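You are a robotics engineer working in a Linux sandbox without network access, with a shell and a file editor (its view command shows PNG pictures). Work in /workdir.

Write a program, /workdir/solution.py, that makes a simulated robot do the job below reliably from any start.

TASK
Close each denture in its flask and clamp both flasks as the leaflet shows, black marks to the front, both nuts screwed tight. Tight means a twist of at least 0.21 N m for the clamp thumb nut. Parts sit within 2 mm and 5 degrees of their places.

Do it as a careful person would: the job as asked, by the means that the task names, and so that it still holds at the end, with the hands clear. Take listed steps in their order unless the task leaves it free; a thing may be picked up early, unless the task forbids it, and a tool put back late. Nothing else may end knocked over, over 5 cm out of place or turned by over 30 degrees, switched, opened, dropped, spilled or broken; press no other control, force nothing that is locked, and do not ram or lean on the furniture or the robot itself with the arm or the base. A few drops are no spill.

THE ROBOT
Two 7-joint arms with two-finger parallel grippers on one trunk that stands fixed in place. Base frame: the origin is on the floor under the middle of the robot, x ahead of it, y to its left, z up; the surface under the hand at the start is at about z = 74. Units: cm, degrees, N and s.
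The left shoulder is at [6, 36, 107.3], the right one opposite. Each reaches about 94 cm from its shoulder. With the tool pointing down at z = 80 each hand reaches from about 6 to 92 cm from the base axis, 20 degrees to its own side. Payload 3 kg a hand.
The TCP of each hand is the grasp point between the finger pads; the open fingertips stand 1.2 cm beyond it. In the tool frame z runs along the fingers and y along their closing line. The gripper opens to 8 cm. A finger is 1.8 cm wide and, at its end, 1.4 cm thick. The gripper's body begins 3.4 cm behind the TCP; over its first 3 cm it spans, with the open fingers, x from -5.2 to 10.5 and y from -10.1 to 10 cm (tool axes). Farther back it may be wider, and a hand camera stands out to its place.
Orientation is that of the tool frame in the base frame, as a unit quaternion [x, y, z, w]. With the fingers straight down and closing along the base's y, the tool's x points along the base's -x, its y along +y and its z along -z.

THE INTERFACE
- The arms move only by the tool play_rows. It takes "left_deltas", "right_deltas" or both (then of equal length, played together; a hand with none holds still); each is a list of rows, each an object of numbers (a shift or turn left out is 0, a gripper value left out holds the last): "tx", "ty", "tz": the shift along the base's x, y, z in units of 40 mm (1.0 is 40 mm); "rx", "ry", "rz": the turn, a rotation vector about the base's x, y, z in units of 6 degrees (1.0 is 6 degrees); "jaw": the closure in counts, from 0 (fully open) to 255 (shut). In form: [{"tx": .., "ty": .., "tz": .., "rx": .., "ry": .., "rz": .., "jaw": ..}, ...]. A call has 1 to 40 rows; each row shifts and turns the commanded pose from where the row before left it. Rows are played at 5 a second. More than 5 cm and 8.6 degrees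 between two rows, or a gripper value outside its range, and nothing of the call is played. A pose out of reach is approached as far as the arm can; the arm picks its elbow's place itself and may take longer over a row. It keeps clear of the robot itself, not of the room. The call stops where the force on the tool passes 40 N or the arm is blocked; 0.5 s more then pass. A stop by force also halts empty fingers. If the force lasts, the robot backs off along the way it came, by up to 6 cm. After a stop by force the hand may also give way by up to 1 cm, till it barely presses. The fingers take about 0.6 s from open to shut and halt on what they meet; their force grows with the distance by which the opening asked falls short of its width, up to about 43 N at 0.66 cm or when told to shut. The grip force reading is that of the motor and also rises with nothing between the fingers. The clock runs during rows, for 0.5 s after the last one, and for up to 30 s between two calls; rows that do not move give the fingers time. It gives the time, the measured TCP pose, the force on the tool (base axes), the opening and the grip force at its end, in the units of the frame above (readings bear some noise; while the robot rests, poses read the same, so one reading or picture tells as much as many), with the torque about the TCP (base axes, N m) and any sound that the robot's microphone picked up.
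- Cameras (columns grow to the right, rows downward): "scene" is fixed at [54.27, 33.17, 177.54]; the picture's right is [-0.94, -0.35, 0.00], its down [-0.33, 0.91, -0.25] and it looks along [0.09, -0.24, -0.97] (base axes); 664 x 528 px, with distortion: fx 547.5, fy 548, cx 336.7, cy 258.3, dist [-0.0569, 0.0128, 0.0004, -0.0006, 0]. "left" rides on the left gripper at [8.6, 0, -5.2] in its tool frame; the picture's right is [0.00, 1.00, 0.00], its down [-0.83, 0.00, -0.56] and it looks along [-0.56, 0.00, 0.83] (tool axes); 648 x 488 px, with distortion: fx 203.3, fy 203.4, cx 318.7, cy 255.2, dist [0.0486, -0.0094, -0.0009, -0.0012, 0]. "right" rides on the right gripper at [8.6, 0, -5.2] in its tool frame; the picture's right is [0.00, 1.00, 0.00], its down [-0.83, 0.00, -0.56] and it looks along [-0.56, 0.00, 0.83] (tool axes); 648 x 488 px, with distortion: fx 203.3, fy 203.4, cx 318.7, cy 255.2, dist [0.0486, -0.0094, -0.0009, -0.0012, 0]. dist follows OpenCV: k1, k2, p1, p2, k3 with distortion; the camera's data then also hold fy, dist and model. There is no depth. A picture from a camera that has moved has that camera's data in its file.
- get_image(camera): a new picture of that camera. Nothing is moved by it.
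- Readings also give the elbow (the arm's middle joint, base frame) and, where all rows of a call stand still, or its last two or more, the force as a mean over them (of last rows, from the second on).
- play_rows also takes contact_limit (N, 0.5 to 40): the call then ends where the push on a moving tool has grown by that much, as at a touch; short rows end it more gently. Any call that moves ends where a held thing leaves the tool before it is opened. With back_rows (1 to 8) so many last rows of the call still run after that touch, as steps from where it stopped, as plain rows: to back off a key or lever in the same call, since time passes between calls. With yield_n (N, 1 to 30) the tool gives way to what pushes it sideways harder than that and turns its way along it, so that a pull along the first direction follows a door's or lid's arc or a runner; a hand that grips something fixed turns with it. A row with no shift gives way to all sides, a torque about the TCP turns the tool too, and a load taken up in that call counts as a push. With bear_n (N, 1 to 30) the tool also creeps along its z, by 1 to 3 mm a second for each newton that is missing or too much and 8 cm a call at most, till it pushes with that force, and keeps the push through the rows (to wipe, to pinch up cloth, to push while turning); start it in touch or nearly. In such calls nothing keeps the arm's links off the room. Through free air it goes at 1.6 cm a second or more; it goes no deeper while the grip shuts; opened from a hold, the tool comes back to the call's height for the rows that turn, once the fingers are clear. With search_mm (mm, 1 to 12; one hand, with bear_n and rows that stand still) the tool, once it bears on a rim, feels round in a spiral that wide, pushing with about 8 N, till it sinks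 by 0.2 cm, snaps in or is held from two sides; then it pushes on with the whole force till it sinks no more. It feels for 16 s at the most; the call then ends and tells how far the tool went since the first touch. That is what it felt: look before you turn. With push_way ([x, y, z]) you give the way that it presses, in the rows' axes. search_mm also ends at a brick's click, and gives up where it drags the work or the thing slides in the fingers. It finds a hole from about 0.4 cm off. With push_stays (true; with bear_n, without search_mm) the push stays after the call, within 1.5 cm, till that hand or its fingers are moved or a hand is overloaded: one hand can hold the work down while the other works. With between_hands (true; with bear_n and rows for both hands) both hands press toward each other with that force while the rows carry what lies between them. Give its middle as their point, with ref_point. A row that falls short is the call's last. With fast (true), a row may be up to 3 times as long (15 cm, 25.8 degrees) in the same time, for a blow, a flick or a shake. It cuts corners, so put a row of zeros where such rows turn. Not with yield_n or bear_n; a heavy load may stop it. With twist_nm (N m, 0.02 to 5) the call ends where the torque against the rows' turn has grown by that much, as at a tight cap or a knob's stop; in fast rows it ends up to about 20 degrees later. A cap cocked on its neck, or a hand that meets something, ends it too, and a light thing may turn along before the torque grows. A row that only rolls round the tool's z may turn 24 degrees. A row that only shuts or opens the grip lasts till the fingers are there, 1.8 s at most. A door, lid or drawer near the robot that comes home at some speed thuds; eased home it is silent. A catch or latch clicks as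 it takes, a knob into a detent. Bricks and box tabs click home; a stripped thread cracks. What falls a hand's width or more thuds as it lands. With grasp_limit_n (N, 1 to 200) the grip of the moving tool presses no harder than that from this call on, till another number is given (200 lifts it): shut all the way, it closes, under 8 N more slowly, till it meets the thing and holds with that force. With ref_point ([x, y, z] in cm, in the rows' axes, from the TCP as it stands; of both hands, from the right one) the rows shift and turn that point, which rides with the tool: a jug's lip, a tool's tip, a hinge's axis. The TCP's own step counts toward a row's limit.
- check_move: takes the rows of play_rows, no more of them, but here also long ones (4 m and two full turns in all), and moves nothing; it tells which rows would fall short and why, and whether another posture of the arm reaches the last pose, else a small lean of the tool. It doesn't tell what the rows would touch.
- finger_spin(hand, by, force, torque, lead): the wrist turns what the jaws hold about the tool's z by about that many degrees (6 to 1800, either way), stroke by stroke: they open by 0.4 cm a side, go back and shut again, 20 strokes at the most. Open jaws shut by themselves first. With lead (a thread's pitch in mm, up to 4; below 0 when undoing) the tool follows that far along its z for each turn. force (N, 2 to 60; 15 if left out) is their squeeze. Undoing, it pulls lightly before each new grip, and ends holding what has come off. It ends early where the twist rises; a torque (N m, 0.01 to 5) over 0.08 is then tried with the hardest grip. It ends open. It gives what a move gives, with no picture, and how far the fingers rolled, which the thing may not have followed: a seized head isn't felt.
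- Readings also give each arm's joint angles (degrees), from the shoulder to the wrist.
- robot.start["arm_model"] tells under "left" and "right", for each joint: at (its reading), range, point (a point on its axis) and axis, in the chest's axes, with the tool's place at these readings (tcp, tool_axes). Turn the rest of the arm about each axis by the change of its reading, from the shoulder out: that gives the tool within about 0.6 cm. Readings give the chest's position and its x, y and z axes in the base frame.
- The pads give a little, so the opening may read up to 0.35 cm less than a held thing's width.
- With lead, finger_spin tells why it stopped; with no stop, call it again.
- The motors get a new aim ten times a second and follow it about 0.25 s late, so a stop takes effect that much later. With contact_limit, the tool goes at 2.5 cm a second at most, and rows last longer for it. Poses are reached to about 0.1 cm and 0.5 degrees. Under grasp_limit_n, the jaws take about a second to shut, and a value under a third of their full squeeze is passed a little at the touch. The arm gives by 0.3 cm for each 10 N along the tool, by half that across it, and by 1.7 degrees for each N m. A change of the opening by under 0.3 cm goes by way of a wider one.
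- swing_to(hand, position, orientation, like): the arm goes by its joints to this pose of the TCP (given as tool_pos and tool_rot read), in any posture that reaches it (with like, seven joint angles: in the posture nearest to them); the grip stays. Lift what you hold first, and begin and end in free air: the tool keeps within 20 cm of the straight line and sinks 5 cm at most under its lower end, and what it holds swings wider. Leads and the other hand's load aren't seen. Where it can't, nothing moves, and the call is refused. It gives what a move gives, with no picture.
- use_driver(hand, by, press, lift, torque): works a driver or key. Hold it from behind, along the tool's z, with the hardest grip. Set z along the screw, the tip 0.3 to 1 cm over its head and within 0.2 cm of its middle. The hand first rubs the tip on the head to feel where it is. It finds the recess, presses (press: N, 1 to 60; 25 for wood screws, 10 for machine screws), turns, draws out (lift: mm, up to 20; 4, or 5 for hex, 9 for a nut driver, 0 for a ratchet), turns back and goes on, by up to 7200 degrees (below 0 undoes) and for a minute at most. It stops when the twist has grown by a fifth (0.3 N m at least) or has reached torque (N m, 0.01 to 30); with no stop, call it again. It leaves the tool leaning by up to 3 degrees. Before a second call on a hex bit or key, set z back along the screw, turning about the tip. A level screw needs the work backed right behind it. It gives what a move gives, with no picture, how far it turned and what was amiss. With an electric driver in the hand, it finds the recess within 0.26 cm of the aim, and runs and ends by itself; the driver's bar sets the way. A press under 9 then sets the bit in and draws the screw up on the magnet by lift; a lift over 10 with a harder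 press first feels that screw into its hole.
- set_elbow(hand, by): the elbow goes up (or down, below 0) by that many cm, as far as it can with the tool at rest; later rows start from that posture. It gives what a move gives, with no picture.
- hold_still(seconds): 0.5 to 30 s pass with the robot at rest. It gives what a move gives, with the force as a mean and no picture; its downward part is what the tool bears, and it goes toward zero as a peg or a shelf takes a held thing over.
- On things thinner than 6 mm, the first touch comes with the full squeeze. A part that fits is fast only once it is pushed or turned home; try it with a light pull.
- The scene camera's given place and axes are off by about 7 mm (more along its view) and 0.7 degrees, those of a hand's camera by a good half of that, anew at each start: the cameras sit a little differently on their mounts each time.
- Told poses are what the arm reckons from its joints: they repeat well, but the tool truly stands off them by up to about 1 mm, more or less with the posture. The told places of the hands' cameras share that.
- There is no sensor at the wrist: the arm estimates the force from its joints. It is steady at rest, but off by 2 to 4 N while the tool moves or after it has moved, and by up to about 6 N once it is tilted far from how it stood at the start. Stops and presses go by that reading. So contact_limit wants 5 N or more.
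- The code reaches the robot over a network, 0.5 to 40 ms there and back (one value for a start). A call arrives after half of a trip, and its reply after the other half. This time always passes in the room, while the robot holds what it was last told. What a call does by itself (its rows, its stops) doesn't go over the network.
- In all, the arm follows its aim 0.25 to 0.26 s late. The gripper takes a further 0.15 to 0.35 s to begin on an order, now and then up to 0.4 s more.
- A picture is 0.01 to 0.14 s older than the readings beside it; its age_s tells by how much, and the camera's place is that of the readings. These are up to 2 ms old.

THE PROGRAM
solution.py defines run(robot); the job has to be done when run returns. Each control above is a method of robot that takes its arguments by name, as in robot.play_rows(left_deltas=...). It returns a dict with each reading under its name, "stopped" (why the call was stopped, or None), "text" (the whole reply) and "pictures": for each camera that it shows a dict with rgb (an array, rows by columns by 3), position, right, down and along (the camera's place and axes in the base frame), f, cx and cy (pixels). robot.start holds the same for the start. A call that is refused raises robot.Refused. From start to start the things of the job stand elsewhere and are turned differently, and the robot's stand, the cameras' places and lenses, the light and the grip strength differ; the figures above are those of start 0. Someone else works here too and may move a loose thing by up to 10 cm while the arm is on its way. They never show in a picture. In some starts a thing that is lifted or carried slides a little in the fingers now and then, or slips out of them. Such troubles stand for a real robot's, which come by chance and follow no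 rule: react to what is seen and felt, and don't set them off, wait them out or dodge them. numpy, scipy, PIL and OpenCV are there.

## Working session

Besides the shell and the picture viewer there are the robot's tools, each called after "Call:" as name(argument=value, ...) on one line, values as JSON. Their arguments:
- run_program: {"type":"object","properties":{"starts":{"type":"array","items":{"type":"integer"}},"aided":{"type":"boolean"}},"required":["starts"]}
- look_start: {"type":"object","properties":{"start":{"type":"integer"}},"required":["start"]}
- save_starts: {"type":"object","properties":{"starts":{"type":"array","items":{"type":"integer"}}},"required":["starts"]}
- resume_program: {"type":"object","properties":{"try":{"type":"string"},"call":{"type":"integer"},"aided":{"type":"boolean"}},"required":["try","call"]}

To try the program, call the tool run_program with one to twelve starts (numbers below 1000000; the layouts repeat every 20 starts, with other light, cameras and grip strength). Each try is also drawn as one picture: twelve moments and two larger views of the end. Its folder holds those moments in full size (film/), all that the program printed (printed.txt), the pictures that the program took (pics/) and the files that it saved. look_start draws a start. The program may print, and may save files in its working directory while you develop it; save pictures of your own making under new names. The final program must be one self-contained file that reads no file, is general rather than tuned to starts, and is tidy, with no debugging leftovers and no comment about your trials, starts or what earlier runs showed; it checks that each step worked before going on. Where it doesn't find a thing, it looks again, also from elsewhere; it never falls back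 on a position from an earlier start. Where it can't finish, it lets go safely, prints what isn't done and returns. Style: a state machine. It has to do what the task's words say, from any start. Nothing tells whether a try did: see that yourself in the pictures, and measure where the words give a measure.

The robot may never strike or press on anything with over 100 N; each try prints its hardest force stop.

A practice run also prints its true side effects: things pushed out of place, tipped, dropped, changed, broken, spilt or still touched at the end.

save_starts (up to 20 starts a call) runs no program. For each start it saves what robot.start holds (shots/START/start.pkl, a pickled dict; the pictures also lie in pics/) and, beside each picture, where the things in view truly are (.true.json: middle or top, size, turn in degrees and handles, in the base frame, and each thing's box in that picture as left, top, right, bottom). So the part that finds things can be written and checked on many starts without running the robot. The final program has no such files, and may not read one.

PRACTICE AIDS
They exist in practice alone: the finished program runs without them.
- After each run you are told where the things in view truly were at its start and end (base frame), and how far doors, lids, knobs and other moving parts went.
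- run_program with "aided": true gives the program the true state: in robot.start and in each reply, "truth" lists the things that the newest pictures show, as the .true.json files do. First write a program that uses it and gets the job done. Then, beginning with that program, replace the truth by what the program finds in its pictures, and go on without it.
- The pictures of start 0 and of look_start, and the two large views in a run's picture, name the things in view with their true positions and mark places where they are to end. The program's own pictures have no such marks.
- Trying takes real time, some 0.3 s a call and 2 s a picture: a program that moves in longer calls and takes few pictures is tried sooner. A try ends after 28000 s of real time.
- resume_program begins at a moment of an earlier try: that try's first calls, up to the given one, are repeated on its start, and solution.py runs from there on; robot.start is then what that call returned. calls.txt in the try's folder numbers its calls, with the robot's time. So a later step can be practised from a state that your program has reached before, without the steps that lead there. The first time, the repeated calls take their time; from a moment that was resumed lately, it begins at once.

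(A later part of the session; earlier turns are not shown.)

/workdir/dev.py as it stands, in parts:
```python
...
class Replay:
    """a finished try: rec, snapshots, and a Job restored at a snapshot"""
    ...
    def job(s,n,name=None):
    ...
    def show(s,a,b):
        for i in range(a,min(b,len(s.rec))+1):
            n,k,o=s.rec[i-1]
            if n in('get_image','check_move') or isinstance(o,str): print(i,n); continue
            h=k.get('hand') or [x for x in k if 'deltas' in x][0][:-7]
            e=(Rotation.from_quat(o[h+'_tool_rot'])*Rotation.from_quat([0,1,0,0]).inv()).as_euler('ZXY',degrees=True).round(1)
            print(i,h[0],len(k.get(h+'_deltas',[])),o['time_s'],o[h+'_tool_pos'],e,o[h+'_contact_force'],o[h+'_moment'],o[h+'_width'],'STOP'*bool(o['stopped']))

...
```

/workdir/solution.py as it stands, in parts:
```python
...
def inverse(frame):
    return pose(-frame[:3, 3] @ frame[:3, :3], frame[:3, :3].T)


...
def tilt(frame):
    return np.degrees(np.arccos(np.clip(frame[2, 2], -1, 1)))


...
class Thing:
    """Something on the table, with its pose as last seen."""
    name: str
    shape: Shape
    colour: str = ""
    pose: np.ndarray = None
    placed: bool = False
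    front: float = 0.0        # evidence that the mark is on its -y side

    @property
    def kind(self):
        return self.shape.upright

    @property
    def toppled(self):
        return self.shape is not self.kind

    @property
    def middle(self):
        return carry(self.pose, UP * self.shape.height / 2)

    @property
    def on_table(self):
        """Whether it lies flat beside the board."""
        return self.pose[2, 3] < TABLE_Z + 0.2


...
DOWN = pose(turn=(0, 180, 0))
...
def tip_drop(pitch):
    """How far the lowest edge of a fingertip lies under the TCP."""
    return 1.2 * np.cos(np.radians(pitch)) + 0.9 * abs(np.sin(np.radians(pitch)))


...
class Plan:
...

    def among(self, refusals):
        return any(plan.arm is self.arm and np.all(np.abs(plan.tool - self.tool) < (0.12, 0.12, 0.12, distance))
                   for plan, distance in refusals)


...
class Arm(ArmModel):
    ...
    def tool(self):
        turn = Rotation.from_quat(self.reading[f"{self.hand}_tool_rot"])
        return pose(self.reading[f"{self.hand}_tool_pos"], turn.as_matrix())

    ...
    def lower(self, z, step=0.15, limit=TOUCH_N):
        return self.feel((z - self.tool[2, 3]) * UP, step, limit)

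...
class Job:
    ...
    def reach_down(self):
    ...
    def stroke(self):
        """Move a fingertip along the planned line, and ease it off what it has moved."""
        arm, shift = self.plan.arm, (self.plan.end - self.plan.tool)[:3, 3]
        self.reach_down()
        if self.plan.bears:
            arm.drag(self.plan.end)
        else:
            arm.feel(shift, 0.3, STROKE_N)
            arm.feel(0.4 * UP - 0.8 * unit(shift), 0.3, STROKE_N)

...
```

Call:
run_program(starts=[110,111,112,113,114,115,116,117,118,119,128,148])

```text
start 110: the program ran to its end; ended at 1385 s after 664 calls; force stops 0; side effects: none; picture: runs/059_start110/film.png
truly, at the start (base frame, cm): brass flask bottom middle [64.9, 15.8, 76.1], turned 179.0 degrees; pink denture middle [73.5, 26.0, 75.6], turned -90.0 degrees; brass flask ring middle [56.9, 26.6, 76.2], turned 70.0 degrees; brass flask cover middle [75.5, 15.8, 75.6], turned 70.0 degrees; silver flask bottom middle [60.5, -18.6, 76.1], turned 109.0 degrees; red denture middle [73.7, -30.8, 75.6], turned 9.0 degrees; silver flask ring middle [63.5, -30.0, 76.2], turned -90.0 degrees; silver flask cover middle [73.1, -20.5, 75.6], turned -93.0 degrees; blue press bar middle [59.6, -2.4, 75.3], turned 171.0 degrees; yellow clamp spring middle [83.6, -10.9, 75.9], turned -179.0 degrees; yellow clamp spring middle [89.7, -8.3, 75.1], turned 84.0 degrees; clamp thumb nut middle [83.5, -20.3, 75.6], turned -15.0 degrees; clamp thumb nut middle [82.5, -25.8, 75.6], turned -135.0 degrees; flask clamp base middle [74.0, -1.5, 83.0], turned -90.0 degrees; grey parts board middle [71.0, -1.5, 75.0], turned -90.0 degrees
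truly, at the end (base frame, cm): brass flask bottom middle [73.9, -1.5, 77.8], turned -89.0 degrees; brass flask ring middle [73.9, -1.5, 79.9], turned -89.0 degrees; brass flask cover middle [73.9, -1.6, 81.5], turned -90.0 degrees; silver flask bottom middle [73.9, -1.6, 83.0], turned -89.0 degrees; silver flask ring middle [74.0, -1.6, 85.1], turned -89.0 degrees; silver flask cover middle [74.0, -1.6, 86.7], turned -89.0 degrees; blue press bar middle [74.0, -1.6, 87.4], turned 90.0 degrees; yellow clamp spring middle [74.0, -7.8, 89.0], turned 170.0 degrees; yellow clamp spring middle [73.9, 4.7, 89.0], turned 152.0 degrees; clamp thumb nut middle [73.9, 4.7, 90.9], turned -106.0 degrees; clamp thumb nut middle [74.0, -7.7, 90.9], turned -172.0 degrees; teal t-shirt middle [68.6, -55.0, 78.5], its own corners (two of the hem, then the upper outer ends) [[73.0, -41.4, 74.6], [70.5, -55.0, 74.5], [60.9, -46.4, 74.7], [76.5, -48.0, 74.5]], the middle of its top edge [67.7, -68.9, 75.3], 13% lying open; folded teal t-shirt middle [75.1, 50.3, 76.9], turned -89.0 degrees; folded teal t-shirt middle [75.7, 50.7, 74.9], turned -91.0 degrees; grey laundry basket middle [81.5, -55.0, 76.5], turned -90.0 degrees; teal t-shirt middle [93.6, -55.0, 78.5], its own corners (two of the hem, then the upper outer ends) [[96.0, -40.9, 74.6], [95.4, -54.8, 74.5], [84.8, -47.6, 74.7], [100.4, -47.0, 74.5]], the middle of its top edge [94.6, -69.0, 75.3], 13% lying open
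Both flasks are closed and clamped.

start 111: the program ran to its end; ended at 1460 s after 669 calls; force stops 0; side effects: none; picture: runs/059_start111/film.png
truly, at the start (base frame, cm): brass flask bottom middle [83.3, -1.2, 76.1], turned 92.0 degrees; pink denture middle [73.5, 31.0, 75.6], turned -90.0 degrees; brass flask ring middle [55.8, 29.0, 76.2], turned 17.0 degrees; brass flask cover middle [62.3, 18.4, 75.6], turned 117.0 degrees; silver flask bottom middle [55.6, -15.9, 76.0], turned 91.0 degrees; red denture middle [73.5, -24.0, 75.6], turned -90.0 degrees; silver flask ring middle [63.5, -25.0, 76.2], turned -90.0 degrees; silver flask cover middle [85.5, 12.7, 75.6], turned 125.0 degrees; blue press bar middle [59.0, -0.7, 75.3], turned 18.0 degrees; yellow clamp spring middle [79.6, 29.0, 75.9], turned -147.0 degrees; yellow clamp spring middle [83.3, 33.2, 75.9], turned -123.0 degrees; clamp thumb nut middle [83.2, -10.8, 75.6], turned 46.0 degrees; clamp thumb nut middle [82.0, -18.5, 75.6], turned -90.0 degrees; flask clamp base middle [74.0, 3.5, 83.0], turned -90.0 degrees; grey parts board middle [71.0, 3.5, 75.0], turned -90.0 degrees; teal t-shirt middle [68.6, -50.0, 78.5], its own corners (two of the hem, then the upper outer ends) [[73.0, -36.4, 74.6], [70.4, -50.0, 74.5], [60.9, -41.4, 74.7], [76.5, -43.0, 74.5]], the middle of its top edge [67.7, -64.0, 75.3], 13% lying open
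truly, at the end (base frame, cm): brass flask bottom middle [74.0, 3.3, 77.8], turned -90.0 degrees; brass flask ring middle [73.9, 3.3, 79.9], turned -90.0 degrees; brass flask cover middle [73.9, 3.3, 81.5], turned -90.0 degrees; silver flask bottom middle [73.9, 3.3, 83.0], turned -90.0 degrees; silver flask ring middle [73.9, 3.2, 85.1], turned -91.0 degrees; silver flask cover middle [73.9, 3.2, 86.7], turned -91.0 degrees; blue press bar middle [74.0, 3.2, 87.4], turned 90.0 degrees; yellow clamp spring middle [74.1, 9.4, 89.0], turned -155.0 degrees; yellow clamp spring middle [74.0, -2.9, 89.0], turned 100.0 degrees; clamp thumb nut middle [74.0, 9.5, 90.9], turned 8.0 degrees; clamp thumb nut middle [74.0, -2.9, 90.9], turned -125.0 degrees; teal t-shirt middle [68.6, -50.0, 78.5], its own corners (two of the hem, then the upper outer ends) [[73.0, -36.4, 74.6], [70.4, -50.0, 74.5], [60.9, -41.4, 74.7], [76.5, -43.0, 74.5]], the middle of its top edge [67.7, -64.0, 75.3], 13% lying open; folded teal t-shirt middle [75.2, 55.2, 76.9], turned -89.0 degrees; folded teal t-shirt middle [75.7, 55.7, 74.9], turned -91.0 degrees; grey laundry basket middle [81.5, -50.0, 76.5], turned -90.0 degrees; teal t-shirt middle [93.6, -50.1, 78.5], its own corners (two of the hem, then the upper outer ends) [[96.0, -36.0, 74.6], [95.4, -49.8, 74.5], [84.8, -42.6, 74.7], [100.4, -42.1, 74.5]], the middle of its top edge [94.6, -64.0, 75.3], 13% lying open
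No way to get at the black nut
Both flasks are closed and clamped.

start 112: the program ran to its end; ended at 1735 s after 846 calls; force stops 0; side effects: none; picture: runs/059_start112/film.png
truly, at the start (base frame, cm): brass flask bottom middle [85.6, -5.2, 76.1], turned 98.0 degrees; pink denture middle [73.5, 21.0, 75.6], turned -90.0 degrees; brass flask ring middle [57.3, 11.9, 76.2], turned 0.0 degrees; brass flask cover middle [71.2, 9.0, 75.6], turned -60.0 degrees; silver flask bottom middle [57.1, -22.6, 76.1], turned 13.0 degrees; red denture middle [73.4, -35.9, 75.6], turned 95.0 degrees; silver flask ring middle [65.0, -33.0, 76.2], turned -93.0 degrees; silver flask cover middle [73.5, -23.0, 75.6], turned -90.0 degrees; blue press bar middle [62.5, 19.9, 75.3], turned -1.0 degrees; yellow clamp spring middle [78.4, 18.6, 75.9], turned 86.0 degrees; yellow clamp spring middle [82.0, 20.5, 75.9], turned 34.0 degrees; clamp thumb nut middle [82.4, -18.9, 75.6], turned 25.0 degrees; clamp thumb nut middle [82.0, -28.5, 75.6], turned -90.0 degrees; flask clamp base middle [74.0, -6.5, 83.0], turned -90.0 degrees; grey parts board middle [71.0, -6.5, 75.0], turned -90.0 degrees; folded teal t-shirt middle [75.2, 45.2, 76.9], turned -89.0 degrees
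truly, at the end (base frame, cm): brass flask bottom middle [73.7, -6.9, 77.8], turned -91.0 degrees; brass flask ring middle [73.7, -6.9, 79.9], turned -91.0 degrees; brass flask cover middle [73.7, -6.9, 81.5], turned -91.0 degrees; silver flask bottom middle [73.7, -6.9, 83.0], turned -91.0 degrees; silver flask ring middle [73.7, -7.0, 85.1], turned -91.0 degrees; silver flask cover middle [73.7, -7.0, 86.7], turned -91.0 degrees; blue press bar middle [73.7, -6.9, 87.4], turned -91.0 degrees; yellow clamp spring middle [73.8, -0.7, 89.0], turned 51.0 degrees; yellow clamp spring middle [73.7, -13.1, 89.0], turned -10.0 degrees; clamp thumb nut middle [73.8, -0.7, 90.9], turned -133.0 degrees; clamp thumb nut middle [73.7, -13.1, 90.9], turned -122.0 degrees; folded teal t-shirt middle [75.2, 45.2, 76.9], turned -89.0 degrees; teal t-shirt middle [68.6, -60.0, 78.5], its own corners (two of the hem, then the upper outer ends) [[73.0, -46.4, 74.6], [70.4, -60.0, 74.5], [60.9, -51.4, 74.7], [76.4, -53.0, 74.5]], the middle of its top edge [67.7, -74.0, 75.3], 13% lying open; folded teal t-shirt middle [75.7, 45.7, 74.9], turned -91.0 degrees; grey laundry basket middle [81.5, -60.0, 76.5], turned -90.0 degrees; teal t-shirt middle [93.6, -60.1, 78.5], its own corners (two of the hem, then the upper outer ends) [[96.0, -46.0, 74.6], [95.4, -59.8, 74.5], [84.8, -52.6, 74.7], [100.4, -52.1, 74.5]], the middle of its top edge [94.6, -74.0, 75.3], 13% lying open
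Setback: the brass flask cover isn't in the fingers as it should be
Setback: the black nut isn't in the fingers as it should be
Setback: the black nut isn't in the fingers as it should be
Both flasks are closed and clamped.

start 113: the program ran to its end; ended at 1467 s after 687 calls; force stops 0; side effects: none; picture: runs/059_start113/film.png
truly, at the start (base frame, cm): brass flask bottom middle [55.6, 26.3, 76.0], turned -15.0 degrees; pink denture middle [73.5, 36.0, 75.6], turned -90.0 degrees; brass flask ring middle [81.9, 37.5, 76.2], turned 83.0 degrees; brass flask cover middle [73.5, 25.0, 75.6], turned -90.0 degrees; silver flask bottom middle [62.8, 12.1, 76.1], turned 82.0 degrees; red denture middle [73.5, -19.0, 75.6], turned -90.0 degrees; silver flask ring middle [57.5, -22.4, 76.2], turned 63.0 degrees; silver flask cover middle [73.5, -8.0, 75.6], turned -90.0 degrees; blue press bar middle [54.5, 6.8, 75.0], turned -94.0 degrees; yellow clamp spring middle [84.0, 0.1, 75.9], turned 100.0 degrees; yellow clamp spring middle [94.3, 33.4, 75.1], turned -7.0 degrees; clamp thumb nut middle [80.7, -4.7, 75.6], turned 66.0 degrees; clamp thumb nut middle [82.0, -13.5, 75.6], turned -90.0 degrees; teal t-shirt middle [68.6, -45.0, 78.5], its own corners (two of the hem, then the upper outer ends) [[73.0, -31.4, 74.6], [70.4, -45.0, 74.5], [60.9, -36.4, 74.7], [76.5, -38.0, 74.5]], the middle of its top edge [67.7, -59.0, 75.3], 13% lying open; flask clamp base middle [74.0, 8.5, 83.0], turned -90.0 degrees; grey parts board middle [71.0, 8.5, 75.0], turned -90.0 degrees
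truly, at the end (base frame, cm): brass flask bottom middle [73.9, 8.5, 77.8], turned -91.0 degrees; brass flask ring middle [73.9, 8.5, 79.9], turned -91.0 degrees; brass flask cover middle [73.9, 8.5, 81.5], turned -91.0 degrees; silver flask bottom middle [73.9, 8.5, 83.0], turned -91.0 degrees; silver flask ring middle [74.0, 8.6, 85.1], turned -91.0 degrees; silver flask cover middle [74.0, 8.5, 86.7], turned -91.0 degrees; blue press bar middle [73.9, 8.5, 87.4], turned -91.0 degrees; yellow clamp spring middle [74.0, 14.8, 89.0], turned -13.0 degrees; yellow clamp spring middle [73.9, 2.3, 89.0], turned 19.0 degrees; clamp thumb nut middle [74.0, 14.7, 90.9], turned -5.0 degrees; clamp thumb nut middle [73.9, 2.3, 90.9], turned -38.0 degrees; teal t-shirt middle [68.6, -45.0, 78.5], its own corners (two of the hem, then the upper outer ends) [[73.0, -31.4, 74.6], [70.4, -45.0, 74.5], [60.9, -36.4, 74.7], [76.5, -38.0, 74.5]], the middle of its top edge [67.7, -59.0, 75.3], 13% lying open; folded teal t-shirt middle [75.2, 60.2, 76.9], turned -89.0 degrees; grey laundry basket middle [81.5, -45.0, 76.5], turned -90.0 degrees; folded teal t-shirt middle [75.7, 60.7, 74.9], turned -91.0 degrees; teal t-shirt middle [93.6, -45.1, 78.5], its own corners (two of the hem, then the upper outer ends) [[96.0, -31.0, 74.6], [95.4, -44.8, 74.5], [84.8, -37.6, 74.7], [100.4, -37.1, 74.5]], the middle of its top edge [94.6, -59.0, 75.3], 13% lying open
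Both flasks are closed and clamped.

start 114: the program ran to its end; ended at 2031 s after 1052 calls; force stops 0; side effects: none; picture: runs/059_start114/film.png
truly, at the start (base frame, cm): brass flask bottom middle [77.3, 27.2, 76.1], turned 31.0 degrees; pink denture middle [73.5, 36.0, 75.6], turned -90.0 degrees; brass flask ring middle [63.5, 37.0, 76.2], turned -90.0 degrees; brass flask cover middle [75.7, -7.1, 75.6], turned -86.0 degrees; silver flask bottom middle [61.3, 12.1, 76.1], turned 83.0 degrees; red denture middle [73.5, -19.0, 75.6], turned -90.0 degrees; silver flask ring middle [56.5, -16.9, 76.2], turned 39.0 degrees; silver flask cover middle [86.9, 14.2, 75.5], turned 113.0 degrees; blue press bar middle [53.5, -0.7, 74.5], turned 89.0 degrees; yellow clamp spring middle [65.4, -5.7, 75.9], turned 129.0 degrees; yellow clamp spring middle [87.5, 3.0, 75.1], turned -134.0 degrees; clamp thumb nut middle [83.8, -6.4, 75.6], turned 79.0 degrees; clamp thumb nut middle [82.3, -16.3, 75.6], turned -146.0 degrees; teal t-shirt middle [68.6, -45.0, 78.5], its own corners (two of the hem, then the upper outer ends) [[73.0, -31.4, 74.6], [70.4, -45.0, 74.5], [60.9, -36.4, 74.7], [76.5, -38.0, 74.5]], the middle of its top edge [67.7, -59.0, 75.3], 13% lying open; grey laundry basket middle [81.5, -45.0, 76.5], turned -90.0 degrees; flask clamp base middle [74.0, 8.5, 83.0], turned -90.0 degrees
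truly, at the end (base frame, cm): brass flask bottom middle [73.6, 8.9, 77.8], turned -90.0 degrees; brass flask ring middle [73.6, 8.9, 79.9], turned -90.0 degrees; brass flask cover middle [73.6, 8.9, 81.5], turned -90.0 degrees; silver flask bottom middle [73.5, 8.9, 83.0], turned -91.0 degrees; silver flask ring middle [73.6, 8.9, 85.1], turned -91.0 degrees; silver flask cover middle [73.6, 9.0, 86.7], turned -91.0 degrees; blue press bar middle [73.6, 8.9, 87.4], turned 89.0 degrees; yellow clamp spring middle [73.5, 15.2, 89.0], turned 155.0 degrees; yellow clamp spring middle [73.5, 2.8, 89.0], turned -38.0 degrees; clamp thumb nut middle [73.6, 15.1, 90.9], turned 58.0 degrees; clamp thumb nut middle [73.6, 2.7, 90.9], turned -65.0 degrees; teal t-shirt middle [68.6, -45.0, 78.5], its own corners (two of the hem, then the upper outer ends) [[73.0, -31.4, 74.6], [70.4, -45.0, 74.5], [60.9, -36.4, 74.7], [76.5, -38.0, 74.5]], the middle of its top edge [67.7, -59.0, 75.3], 13% lying open; folded teal t-shirt middle [75.2, 60.2, 76.9], turned -89.0 degrees; grey laundry basket middle [81.5, -45.0, 76.5], turned -90.0 degrees; folded teal t-shirt middle [75.7, 60.7, 74.9], turned -91.0 degrees; teal t-shirt middle [93.6, -45.1, 78.5], its own corners (two of the hem, then the upper outer ends) [[96.0, -31.0, 74.6], [95.4, -44.8, 74.5], [84.8, -37.6, 74.7], [100.4, -37.1, 74.5]], the middle of its top edge [94.6, -59.0, 75.3], 13% lying open
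Setback: the brass flask cover isn't in the fingers as it should be
Setback: the blue press bar isn't in the fingers as it should be
Setback: the blue press bar isn't in the fingers as it should be
Setback: the blue press bar isn't in the fingers as it should be
Setback: the blue press bar isn't in the fingers as it should be
Setback: the blue press bar isn't in the fingers as it should be
Both flasks are closed and clamped.

start 115: the program ran to its end; ended at 1406 s after 689 calls; force stops 0; side effects: none; picture: runs/059_start115/film.png
truly, at the start (base frame, cm): brass flask bottom middle [63.5, 19.5, 76.1], turned -90.0 degrees; pink denture middle [73.9, 29.5, 75.6], turned 111.0 degrees; brass flask ring middle [60.8, 31.4, 76.2], turned 11.0 degrees; brass flask cover middle [73.5, 20.0, 75.6], turned -90.0 degrees; silver flask bottom middle [57.9, -12.4, 76.1], turned 99.0 degrees; red denture middle [73.5, -24.0, 75.6], turned -90.0 degrees; silver flask ring middle [56.4, -22.6, 76.2], turned 179.0 degrees; silver flask cover middle [73.5, -13.0, 75.6], turned -90.0 degrees; blue press bar middle [62.0, 3.5, 75.3], turned -90.0 degrees; yellow clamp spring middle [58.1, 25.0, 75.9], turned 173.0 degrees; yellow clamp spring middle [87.8, 16.8, 75.1], turned -15.0 degrees; clamp thumb nut middle [80.2, -8.0, 75.6], turned -175.0 degrees; clamp thumb nut middle [80.0, -19.0, 75.6], turned -92.0 degrees; folded teal t-shirt middle [75.1, 55.3, 76.9], turned -89.0 degrees; flask clamp base middle [74.0, 3.5, 83.0], turned -90.0 degrees; grey parts board middle [71.0, 3.5, 75.0], turned -90.0 degrees
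truly, at the end (base frame, cm): brass flask bottom middle [74.0, 3.5, 77.8], turned -90.0 degrees; brass flask ring middle [74.0, 3.4, 79.9], turned -90.0 degrees; brass flask cover middle [74.0, 3.4, 81.5], turned -90.0 degrees; silver flask bottom middle [74.0, 3.4, 83.0], turned -90.0 degrees; silver flask ring middle [74.1, 3.4, 85.1], turned -90.0 degrees; silver flask cover middle [74.1, 3.3, 86.7], turned -90.0 degrees; blue press bar middle [74.1, 3.4, 87.4], turned -90.0 degrees; yellow clamp spring middle [73.9, 9.8, 89.0], turned -174.0 degrees; yellow clamp spring middle [74.1, -2.7, 89.0], turned -30.0 degrees; clamp thumb nut middle [74.0, 9.7, 90.9], turned -178.0 degrees; clamp thumb nut middle [74.0, -2.7, 90.9], turned -124.0 degrees; teal t-shirt middle [68.6, -50.0, 78.5], its own corners (two of the hem, then the upper outer ends) [[73.0, -36.4, 74.6], [70.5, -50.0, 74.5], [60.9, -41.4, 74.7], [76.5, -43.0, 74.5]], the middle of its top edge [67.7, -63.9, 75.3], 13% lying open; folded teal t-shirt middle [75.1, 55.3, 76.9], turned -89.0 degrees; folded teal t-shirt middle [75.7, 55.7, 74.9], turned -91.0 degrees; grey laundry basket middle [81.5, -50.0, 76.5], turned -90.0 degrees; teal t-shirt middle [93.6, -50.0, 78.5], its own corners (two of the hem, then the upper outer ends) [[96.0, -35.9, 74.6], [95.4, -49.8, 74.5], [84.8, -42.6, 74.7], [100.4, -42.0, 74.5]], the middle of its top edge [94.6, -64.0, 75.3], 13% lying open
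Setback: the brass flask bottom isn't where it was
Both flasks are closed and clamped.

start 116: the program ran to its end; ended at 1349 s after 637 calls; force stops 0; side effects: none; picture: runs/059_start116/film.png
truly, at the start (base frame, cm): brass flask bottom middle [59.1, 25.0, 76.1], turned 4.0 degrees; pink denture middle [75.1, 29.9, 75.6], turned 111.0 degrees; brass flask ring middle [84.3, 7.5, 76.2], turned 78.0 degrees; brass flask cover middle [73.5, 20.0, 75.6], turned -90.0 degrees; silver flask bottom middle [60.4, -11.5, 76.1], turned -131.0 degrees; red denture middle [73.5, -24.0, 75.6], turned -90.0 degrees; silver flask ring middle [55.5, -27.6, 76.1], turned -82.0 degrees; silver flask cover middle [71.9, -14.4, 75.6], turned -108.0 degrees; blue press bar middle [60.1, 4.5, 75.3], turned -7.0 degrees; yellow clamp spring middle [88.8, 24.2, 75.1], turned -96.0 degrees; yellow clamp spring middle [65.1, 33.9, 75.9], turned 130.0 degrees; clamp thumb nut middle [83.3, -5.7, 75.6], turned 68.0 degrees; clamp thumb nut middle [83.6, -17.8, 75.6], turned 166.0 degrees; flask clamp base middle [74.0, 3.5, 83.0], turned -90.0 degrees; grey parts board middle [71.0, 3.5, 75.0], turned -90.0 degrees; folded teal t-shirt middle [75.2, 55.2, 76.9], turned -89.0 degrees
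truly, at the end (base frame, cm): brass flask bottom middle [74.0, 3.6, 77.8], turned -90.0 degrees; brass flask ring middle [74.0, 3.6, 79.9], turned -90.0 degrees; brass flask cover middle [74.0, 3.6, 81.5], turned -90.0 degrees; silver flask bottom middle [74.0, 3.6, 83.0], turned -90.0 degrees; silver flask ring middle [74.0, 3.6, 85.1], turned -90.0 degrees; silver flask cover middle [74.1, 3.6, 86.7], turned -90.0 degrees; blue press bar middle [74.0, 3.6, 87.4], turned -91.0 degrees; yellow clamp spring middle [73.9, -2.6, 89.0], turned -92.0 degrees; yellow clamp spring middle [74.0, 9.8, 89.0], turned 108.0 degrees; clamp thumb nut middle [74.0, 9.8, 90.9], turned 53.0 degrees; clamp thumb nut middle [74.0, -2.6, 90.9], turned -26.0 degrees; teal t-shirt middle [68.6, -50.0, 78.5], its own corners (two of the hem, then the upper outer ends) [[73.0, -36.4, 74.6], [70.4, -50.0, 74.5], [60.9, -41.4, 74.7], [76.5, -43.0, 74.5]], the middle of its top edge [67.7, -64.0, 75.3], 13% lying open; folded teal t-shirt middle [75.2, 55.2, 76.9], turned -89.0 degrees; folded teal t-shirt middle [75.7, 55.7, 74.9], turned -91.0 degrees; grey laundry basket middle [81.5, -50.0, 76.5], turned -90.0 degrees; teal t-shirt middle [93.6, -50.1, 78.5], its own corners (two of the hem, then the upper outer ends) [[96.0, -36.0, 74.6], [95.4, -49.8, 74.5], [84.8, -42.6, 74.7], [100.4, -42.1, 74.5]], the middle of its top edge [94.6, -64.0, 75.3], 13% lying open
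Both flasks are closed and clamped.

start 117: the program ran to its end; ended at 2023 s after 924 calls; force stops 0; side effects: none; picture: runs/059_start117/film.png
truly, at the start (base frame, cm): brass flask bottom middle [84.1, 3.1, 76.1], turned -101.0 degrees; pink denture middle [75.9, 23.6, 75.6], turned 128.0 degrees; brass flask ring middle [78.3, 13.9, 76.2], turned -90.0 degrees; brass flask cover middle [65.5, 14.5, 75.6], turned -116.0 degrees; silver flask bottom middle [61.5, -4.4, 76.1], turned -13.0 degrees; red denture middle [73.5, -29.0, 75.6], turned -90.0 degrees; silver flask ring middle [61.1, -32.0, 76.2], turned 88.0 degrees; silver flask cover middle [71.4, -16.8, 75.6], turned -60.0 degrees; blue press bar middle [55.1, 12.0, 75.1], turned 83.0 degrees; yellow clamp spring middle [82.0, 27.1, 75.9], turned 17.0 degrees; yellow clamp spring middle [88.6, 10.8, 75.1], turned -103.0 degrees; clamp thumb nut middle [83.0, -14.2, 75.6], turned -165.0 degrees; clamp thumb nut middle [82.6, -26.4, 75.6], turned 175.0 degrees; grey parts board middle [71.0, -1.5, 75.0], turned -90.0 degrees; flask clamp base middle [74.0, -1.5, 83.0], turned -90.0 degrees
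truly, at the end (base frame, cm): brass flask bottom middle [73.7, -1.6, 77.8], turned -92.0 degrees; brass flask ring middle [73.7, -1.6, 79.9], turned -92.0 degrees; brass flask cover middle [73.7, -1.6, 81.5], turned -91.0 degrees; silver flask bottom middle [73.7, -1.5, 83.0], turned -92.0 degrees; silver flask ring middle [73.7, -1.5, 85.1], turned -92.0 degrees; silver flask cover middle [73.7, -1.6, 86.7], turned -92.0 degrees; blue press bar middle [73.7, -1.5, 87.4], turned 88.0 degrees; yellow clamp spring middle [73.9, 4.6, 89.0], turned 3.0 degrees; yellow clamp spring middle [73.5, -7.8, 89.0], turned -98.0 degrees; clamp thumb nut middle [73.9, 4.7, 90.9], turned 175.0 degrees; clamp thumb nut middle [73.5, -7.7, 90.9], turned 93.0 degrees; teal t-shirt middle [68.6, -55.0, 78.5], its own corners (two of the hem, then the upper outer ends) [[73.0, -41.4, 74.6], [70.4, -55.0, 74.5], [60.9, -46.4, 74.7], [76.5, -48.0, 74.5]], the middle of its top edge [67.7, -69.0, 75.3], 13% lying open; folded teal t-shirt middle [75.2, 50.2, 76.9], turned -89.0 degrees; folded teal t-shirt middle [75.7, 50.7, 74.9], turned -91.0 degrees; grey laundry basket middle [81.5, -55.0, 76.5], turned -90.0 degrees; teal t-shirt middle [93.6, -55.1, 78.5], its own corners (two of the hem, then the upper outer ends) [[96.0, -41.0, 74.6], [95.4, -54.8, 74.5], [84.8, -47.6, 74.7], [100.4, -47.1, 74.5]], the middle of its top edge [94.6, -69.0, 75.3], 13% lying open
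Setback: the black nut isn't to be seen where it was left
Both flasks are closed and clamped.

start 118: the program ran to its end; ended at 1603 s after 745 calls; force stops 0; side effects: none; picture: runs/059_start118/film.png
truly, at the start (base frame, cm): brass flask bottom middle [58.8, 20.5, 76.1], turned -14.0 degrees; pink denture middle [73.5, 31.0, 75.6], turned -90.0 degrees; brass flask ring middle [60.0, 31.7, 76.2], turned 95.0 degrees; brass flask cover middle [73.5, 20.0, 75.6], turned -90.0 degrees; silver flask bottom middle [54.5, 4.5, 75.8], turned 87.0 degrees; red denture middle [73.8, -21.9, 75.6], turned -10.0 degrees; silver flask ring middle [82.7, -26.5, 76.2], turned -3.0 degrees; silver flask cover middle [56.4, -27.8, 75.6], turned 2.0 degrees; blue press bar middle [61.3, -15.7, 75.3], turned -38.0 degrees; yellow clamp spring middle [84.1, -1.9, 75.9], turned 33.0 degrees; yellow clamp spring middle [85.5, 17.8, 75.9], turned -153.0 degrees; clamp thumb nut middle [83.3, -12.8, 75.6], turned -103.0 degrees; clamp thumb nut middle [82.0, -18.5, 75.6], turned -90.0 degrees; teal t-shirt middle [68.6, -50.0, 78.5], its own corners (two of the hem, then the upper outer ends) [[73.0, -36.4, 74.6], [70.4, -50.0, 74.5], [60.9, -41.4, 74.7], [76.5, -43.0, 74.5]], the middle of its top edge [67.7, -64.0, 75.3], 13% lying open; grey parts board middle [71.0, 3.5, 75.0], turned -90.0 degrees; flask clamp base middle [74.0, 3.5, 83.0], turned -90.0 degrees
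truly, at the end (base frame, cm): brass flask bottom middle [73.9, 3.1, 77.8], turned -90.0 degrees; brass flask ring middle [73.9, 3.2, 79.9], turned -90.0 degrees; brass flask cover middle [73.9, 3.2, 81.5], turned -90.0 degrees; silver flask bottom middle [73.9, 3.1, 83.0], turned -90.0 degrees; silver flask ring middle [73.9, 3.1, 85.1], turned -90.0 degrees; silver flask cover middle [73.9, 3.1, 86.7], turned -90.0 degrees; blue press bar middle [73.8, 3.2, 87.4], turned -90.0 degrees; yellow clamp spring middle [73.9, -3.0, 89.0], turned -8.0 degrees; yellow clamp spring middle [73.9, 9.4, 89.0], turned -148.0 degrees; clamp thumb nut middle [74.0, 9.4, 90.9], turned -122.0 degrees; clamp thumb nut middle [73.9, -3.0, 90.9], turned -171.0 degrees; teal t-shirt middle [68.6, -50.0, 78.5], its own corners (two of the hem, then the upper outer ends) [[73.0, -36.4, 74.6], [70.4, -50.0, 74.5], [60.9, -41.4, 74.7], [76.5, -43.0, 74.5]], the middle of its top edge [67.7, -64.0, 75.3], 13% lying open; folded teal t-shirt middle [75.2, 55.2, 76.9], turned -89.0 degrees; folded teal t-shirt middle [75.7, 55.7, 74.9], turned -91.0 degrees; grey laundry basket middle [81.5, -50.0, 76.5], turned -90.0 degrees; teal t-shirt middle [93.6, -50.1, 78.5], its own corners (two of the hem, then the upper outer ends) [[96.0, -36.0, 74.6], [95.4, -49.8, 74.5], [84.8, -42.6, 74.7], [100.4, -42.1, 74.5]], the middle of its top edge [94.6, -64.0, 75.3], 13% lying open
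Setback: the brass flask ring isn't where it was
Both flasks are closed and clamped.

start 119: the program ran to its end; ended at 1367 s after 613 calls; force stops 0; side effects: none; picture: runs/059_start119/film.png
truly, at the start (base frame, cm): brass flask bottom middle [60.4, 21.7, 76.1], turned -7.0 degrees; pink denture middle [72.2, 31.5, 75.6], turned -34.0 degrees; brass flask ring middle [80.8, 31.8, 76.2], turned 82.0 degrees; brass flask cover middle [73.5, 20.0, 75.6], turned -90.0 degrees; silver flask bottom middle [63.4, -9.3, 76.1], turned -100.0 degrees; red denture middle [73.5, -24.0, 75.6], turned -90.0 degrees; silver flask ring middle [83.2, -28.2, 76.2], turned -1.0 degrees; silver flask cover middle [62.3, -26.6, 75.6], turned -153.0 degrees; blue press bar middle [62.3, 5.5, 75.3], turned 95.0 degrees; yellow clamp spring middle [88.9, 16.2, 75.1], turned 57.0 degrees; yellow clamp spring middle [82.1, 19.8, 75.9], turned -170.0 degrees; clamp thumb nut middle [82.0, -13.0, 75.6], turned 141.0 degrees; clamp thumb nut middle [80.7, -21.8, 75.6], turned -117.0 degrees; grey parts board middle [71.0, 3.5, 75.0], turned -90.0 degrees; flask clamp base middle [74.0, 3.5, 83.0], turned -90.0 degrees; teal t-shirt middle [68.6, -50.0, 78.5], its own corners (two of the hem, then the upper outer ends) [[73.0, -36.4, 74.6], [70.4, -50.0, 74.5], [60.9, -41.4, 74.7], [76.5, -43.0, 74.5]], the middle of its top edge [67.7, -64.0, 75.3], 13% lying open
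truly, at the end (base frame, cm): brass flask bottom middle [74.0, 3.4, 77.8], turned -91.0 degrees; brass flask ring middle [73.9, 3.4, 79.9], turned -91.0 degrees; brass flask cover middle [73.9, 3.4, 81.5], turned -90.0 degrees; silver flask bottom middle [74.0, 3.4, 83.0], turned -90.0 degrees; silver flask ring middle [74.0, 3.4, 85.1], turned -90.0 degrees; silver flask cover middle [74.0, 3.3, 86.7], turned -90.0 degrees; blue press bar middle [74.1, 3.4, 87.4], turned 89.0 degrees; yellow clamp spring middle [73.9, -2.8, 89.0], turned -83.0 degrees; yellow clamp spring middle [74.2, 9.6, 89.0], turned -173.0 degrees; clamp thumb nut middle [74.1, 9.6, 90.9], turned 90.0 degrees; clamp thumb nut middle [73.9, -2.8, 90.9], turned -160.0 degrees; teal t-shirt middle [68.6, -50.0, 78.5], its own corners (two of the hem, then the upper outer ends) [[73.0, -36.4, 74.6], [70.4, -50.0, 74.5], [60.9, -41.4, 74.7], [76.5, -43.0, 74.5]], the middle of its top edge [67.7, -64.0, 75.3], 13% lying open; folded teal t-shirt middle [75.2, 55.2, 76.9], turned -89.0 degrees; folded teal t-shirt middle [75.7, 55.7, 74.9], turned -91.0 degrees; grey laundry basket middle [81.5, -50.0, 76.5], turned -90.0 degrees; teal t-shirt middle [93.6, -50.1, 78.5], its own corners (two of the hem, then the upper outer ends) [[96.0, -36.0, 74.6], [95.4, -49.8, 74.5], [84.8, -42.6, 74.7], [100.4, -42.1, 74.5]], the middle of its top edge [94.6, -64.0, 75.3], 13% lying open
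Both flasks are closed and clamped.

start 128: the program ran to its end; ended at 1653 s after 778 calls; force stops 0; side effects: none; picture: runs/059_start128/film.png
truly, at the start (base frame, cm): brass flask bottom middle [60.1, 14.2, 76.1], turned 2.0 degrees; pink denture middle [73.5, 26.0, 75.6], turned -90.0 degrees; brass flask ring middle [63.5, 27.0, 76.2], turned -90.0 degrees; brass flask cover middle [87.3, 3.0, 75.4], turned -89.0 degrees; silver flask bottom middle [57.5, -18.0, 76.1], turned -118.0 degrees; red denture middle [73.5, -29.0, 75.6], turned -90.0 degrees; silver flask ring middle [57.0, -33.1, 76.2], turned -163.0 degrees; silver flask cover middle [73.5, -18.0, 75.6], turned -90.0 degrees; blue press bar middle [57.8, -2.1, 75.3], turned 118.0 degrees; yellow clamp spring middle [77.2, 19.2, 75.9], turned 50.0 degrees; yellow clamp spring middle [76.8, 13.9, 75.9], turned 141.0 degrees; clamp thumb nut middle [83.2, -7.7, 75.6], turned -96.0 degrees; clamp thumb nut middle [82.8, -25.1, 75.6], turned -86.0 degrees; folded teal t-shirt middle [75.2, 50.2, 76.9], turned -89.0 degrees; folded teal t-shirt middle [75.7, 50.7, 74.9], turned -91.0 degrees; flask clamp base middle [74.0, -1.5, 83.0], turned -90.0 degrees
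truly, at the end (base frame, cm): brass flask bottom middle [73.8, -1.7, 77.8], turned -90.0 degrees; brass flask ring middle [73.8, -1.6, 79.9], turned -90.0 degrees; brass flask cover middle [73.8, -1.6, 81.5], turned -90.0 degrees; silver flask bottom middle [73.8, -1.7, 83.0], turned -90.0 degrees; silver flask ring middle [73.8, -1.6, 85.1], turned -90.0 degrees; silver flask cover middle [73.9, -1.7, 86.7], turned -90.0 degrees; blue press bar middle [73.8, -1.7, 87.4], turned 90.0 degrees; yellow clamp spring middle [73.9, -7.8, 89.0], turned 14.0 degrees; yellow clamp spring middle [73.8, 4.6, 89.0], turned 151.0 degrees; clamp thumb nut middle [73.8, 4.6, 90.9], turned -177.0 degrees; clamp thumb nut middle [73.8, -7.8, 90.9], turned -121.0 degrees; teal t-shirt middle [68.6, -55.0, 78.5], its own corners (two of the hem, then the upper outer ends) [[73.0, -41.4, 74.6], [70.4, -55.0, 74.5], [60.9, -46.4, 74.7], [76.5, -48.0, 74.5]], the middle of its top edge [67.7, -69.0, 75.3], 13% lying open; folded teal t-shirt middle [75.2, 50.2, 76.9], turned -89.0 degrees; folded teal t-shirt middle [75.7, 50.7, 74.9], turned -91.0 degrees; grey laundry basket middle [81.5, -55.0, 76.5], turned -90.0 degrees; teal t-shirt middle [93.6, -55.1, 78.5], its own corners (two of the hem, then the upper outer ends) [[96.0, -41.0, 74.6], [95.4, -54.8, 74.5], [84.8, -47.6, 74.7], [100.4, -47.1, 74.5]], the middle of its top edge [94.6, -69.0, 75.3], 13% lying open
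Setback: the brass flask cover isn't in the fingers as it should be
Both flasks are closed and clamped.

start 148: the program ran to its end; ended at 1542 s after 698 calls; force stops 0; side effects: none; picture: runs/059_start148/film.png
truly, at the start (base frame, cm): brass flask bottom middle [60.1, 14.2, 76.1], turned 2.0 degrees; pink denture middle [73.5, 26.0, 75.6], turned -90.0 degrees; brass flask ring middle [63.5, 27.0, 76.2], turned -90.0 degrees; brass flask cover middle [87.3, 3.0, 75.4], turned -89.0 degrees; silver flask bottom middle [57.5, -18.0, 76.1], turned -118.0 degrees; red denture middle [73.5, -29.0, 75.6], turned -90.0 degrees; silver flask ring middle [57.0, -33.1, 76.2], turned -163.0 degrees; silver flask cover middle [73.5, -18.0, 75.6], turned -90.0 degrees; blue press bar middle [57.8, -2.1, 75.3], turned 118.0 degrees; yellow clamp spring middle [77.2, 19.2, 75.9], turned 50.0 degrees; yellow clamp spring middle [76.8, 13.9, 75.9], turned 142.0 degrees; clamp thumb nut middle [83.2, -7.7, 75.6], turned -96.0 degrees; clamp thumb nut middle [82.8, -25.1, 75.6], turned -86.0 degrees; teal t-shirt middle [68.6, -55.0, 78.5], its own corners (two of the hem, then the upper outer ends) [[73.0, -41.4, 74.6], [70.5, -55.0, 74.5], [60.9, -46.4, 74.7], [76.5, -48.0, 74.5]], the middle of its top edge [67.7, -68.9, 75.3], 13% lying open; flask clamp base middle [74.0, -1.5, 83.0], turned -90.0 degrees; grey parts board middle [71.0, -1.5, 75.0], turned -90.0 degrees
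truly, at the end (base frame, cm): brass flask bottom middle [73.8, -1.5, 77.8], turned -90.0 degrees; brass flask ring middle [73.8, -1.5, 79.9], turned -90.0 degrees; brass flask cover middle [73.7, -1.5, 81.5], turned -90.0 degrees; silver flask bottom middle [73.7, -1.6, 83.0], turned -90.0 degrees; silver flask ring middle [73.7, -1.6, 85.1], turned -90.0 degrees; silver flask cover middle [73.8, -1.6, 86.7], turned -90.0 degrees; blue press bar middle [73.9, -1.5, 87.4], turned 91.0 degrees; yellow clamp spring middle [73.9, -7.6, 89.0], turned 24.0 degrees; yellow clamp spring middle [73.8, 4.7, 89.0], turned 144.0 degrees; clamp thumb nut middle [73.8, 4.7, 90.9], turned -168.0 degrees; clamp thumb nut middle [73.9, -7.7, 90.9], turned -115.0 degrees; teal t-shirt middle [68.6, -55.0, 78.5], its own corners (two of the hem, then the upper outer ends) [[73.0, -41.4, 74.6], [70.5, -55.0, 74.5], [60.9, -46.4, 74.7], [76.5, -48.0, 74.5]], the middle of its top edge [67.7, -69.0, 75.3], 13% lying open; folded teal t-shirt middle [75.1, 50.3, 76.9], turned -89.0 degrees; folded teal t-shirt middle [75.7, 50.7, 74.9], turned -91.0 degrees; grey laundry basket middle [81.5, -55.0, 76.5], turned -90.0 degrees; teal t-shirt middle [93.6, -55.0, 78.5], its own corners (two of the hem, then the upper outer ends) [[96.0, -40.9, 74.6], [95.4, -54.8, 74.5], [84.8, -47.6, 74.7], [100.4, -47.0, 74.5]], the middle of its top edge [94.7, -69.0, 75.3], 13% lying open
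Both flasks are closed and clamped.
```

```bash
cd /workdir; ./py tmp/dent.py '059_*'; timeout 280 ./py tmp/t7.py '29,' | cut -c1-300
```

```text
24
29 t185 bottom0 SLIDE+6 spring6 spring25 SLIDE-6 ..ring26 ..bottom20 ........nut21 .
```

View /workdir/tmp/a.png

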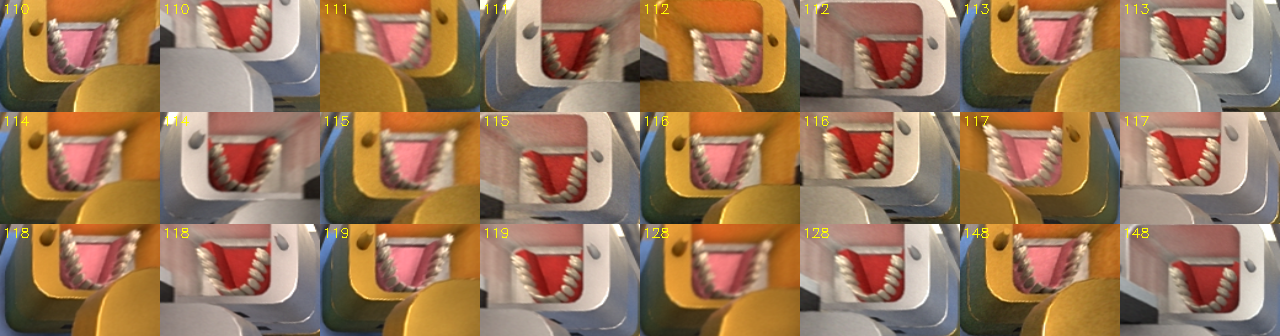

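View /workdir/runs/059_start114/film.png

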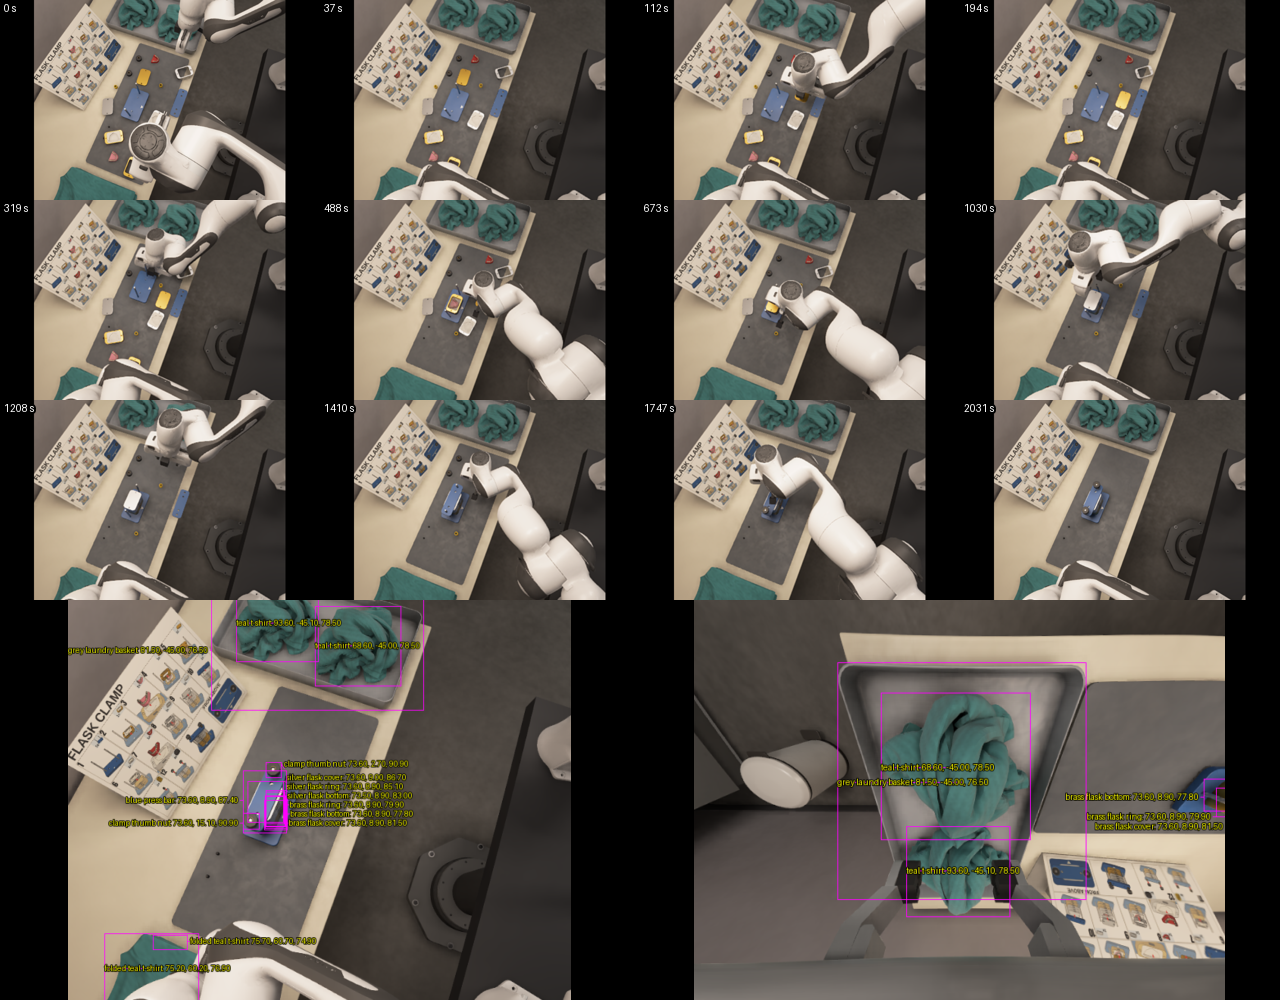

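```bash
cd /workdir && for r in 054_start74 048_start74; do ./lg $r 170 | grep -A1 "press bar" | grep -v "^--\|recover" | head -14; echo; done; cat > tmp/b.py <<'E'
from dev import *
R=Replay('054_start74')
for n,name,st in R.snaps:
    if name=='grasp' and st['plan'][0]==8:
        k=next(i for i in range(n,n+20) if 'grasp_limit_n' in R.rec[i][1]); print(st['plan'][2][:3,3]); R.show(k,k+2); print()
E
./py tmp/b.py
```

```text
 512 CHOOSE blue press bar [53.4 -0.6 74.5] c70 right yrp[89. 0. 0.] [-0.4 -0. 2.1] o6.0 [] f0.0 
 521 SETBACK the blue press bar isn't in the fingers as it should be
 572 CHOOSE blue press bar [53.4 -0.5 74.5] c70 left yrp[-90. -0. 0.] [ 0.4 -0. 2.1] o6.0 [] f0.0 
 583 hold [-0.41 0. 2.06] pitch 0.1 w4.74 s0.09 ERR [-0.1 -0.06 0.34] yaw -0.0 tilt 0.1/12
 584 SETBACK the blue press bar isn't in the fingers as it should be
 591 MOVED blue press bar [[53.5, -0.6, 74.5], [53.6, -0.4, 76.1]] -> [55.1, 0.8, 75.2]
 631 CHECK True silver cover [-0.1 -0.02 0.01 -0.13 0.02 -0.28] ERR [-0.05 0.1 -0.02] yaw 0.1 tilt 0.1/0
 633 CHOOSE blue press bar [54.9 0.9 75.2] c3 left yrp[-110. 8. 3.] [0.4 0.1 1.3] o6.4 [] direct f0.0 
 650 hold [-0.42 0. 1.33] pitch 0.2 w4.77 s0.84 ERR [-0.04 0.02 0.04] yaw -0.3 tilt 8.8/9
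 668 CHECK True blue press bar [ 0.03 0.02 0.05 0.01 -0.06 -0.48] ERR [-0.06 0.06 0.02] yaw 0.1 tilt 0.1/0
 669 CHOOSE yellow spring [65.3 -5.6 75.9] c3 left yrp[-84. 0. -0.] [-0. 0. 1.9] o3.3 [] direct f0.0 


[53.35 -0.95 76.08]
520 r 16 878.1 [53.35, -0.97, 76.18] [89.  -0.2 -0.1] [-0.8, 1.1, 2.2] [-0.32, -0.07, 0.06] 5.98 
521 r 1 879.8 [53.38, -0.92, 76.21] [89.  -0.2 -0.1] [-1.6, 0.9, 2.9] [-0.32, -0.05, 0.03] 0.0 
522 l 3 880.9 [65.9, 45.98, 100.99] [0.3 0.3 0.2] [1.4, 1.3, 0.6] [-0.15, 0.15, -0.03] 6.97 

[53.5  -0.08 76.08]
579 l 15 968.7 [53.49, -0.07, 76.06] [-90.   -0.1  -0.1] [-0.9, -0.1, -1.9] [0.04, -0.13, 0.0] 5.98 
580 l 1 970.3 [53.49, -0.08, 76.07] [-90.   -0.1  -0.1] [-0.6, 0.4, -1.7] [0.01, -0.08, -0.03] 4.74 
581 l 2 971.2 [53.49, -0.06, 78.0] [-90.   -0.1  -0.1] [-0.2, 0.3, -2.5] [-0.03, -0.15, 0.02] 4.74 

[54.93  1.27 76.01]
646 l 16 1064.2 [54.9, 1.28, 76.01] [-109.8    8.     3.1] [1.0, 1.4, -2.3] [-0.18, -0.09, 0.12] 6.39 
647 l 1 1065.8 [54.88, 1.31, 76.02] [-109.8    8.3    3.3] [1.0, -0.9, -2.1] [0.05, -0.07, 0.12] 4.77 
648 l 2 1066.7 [54.88, 1.34, 77.98] [-109.9    8.2    3.3] [0.0, -1.4, -3.4] [0.02, -0.17, 0.11] 4.77 
```

```bash
cd /workdir && cat > tmp/a.py <<'E'
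from tmp.ed import ed
ed('d','''    def among(self, refusals):
''','''    @property
    def shallow(self):
        """Whether the fingertips, straight from above, get no more than the thing's top edge."""
        grip = inverse(self.part.pose) @ self.tool
        return tilt(DOWN @ grip) < 1 and grip[2, 3] - tip_drop(0) > self.part.shape.height - 0.2

    def among(self, refusals):
''')
ed('f','''        self.reach_down()
        arm.grip(part)
''','''        self.reach_down()
        if self.plan.shallow:
            arm.lower(self.plan.tool[2, 3] - 0.2)
        arm.grip(part)
''')
E
./py tmp/a.py; cat > tmp/b.py <<'E'
from dev import *
R=Replay('054_start74')
for n,name,st in R.snaps:
    if name=='grasp': p=R.job(n,'grasp').plan; print(n,p.part.name,p.shallow,end='; ')
E
./py tmp/b.py; echo; awk 'length>120' src/[a-f]_*.py; ./build final && cp solution.py tmp/solution_060.py && rm -rf tmp/src_060 && cp -r src tmp/src_060
```

```text
50 brass flask cover False; 69 red denture False; 109 yellow spring False; 146 brass flask bottom False; 175 pink denture False; 193 pink denture False; 231 brass flask ring False; 264 brass flask cover False; 293 silver flask bottom False; 312 silver flask bottom False; 345 red denture False; 375 silver flask ring False; 401 silver flask cover False; 420 silver flask cover False; 483 silver flask cover False; 517 blue press bar True; 577 blue press bar True; 638 blue press bar False; 674 yellow spring False; 697 yellow spring False; 731 black nut False; 757 black nut False; 783 black nut False; 
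2075 solution.py
```

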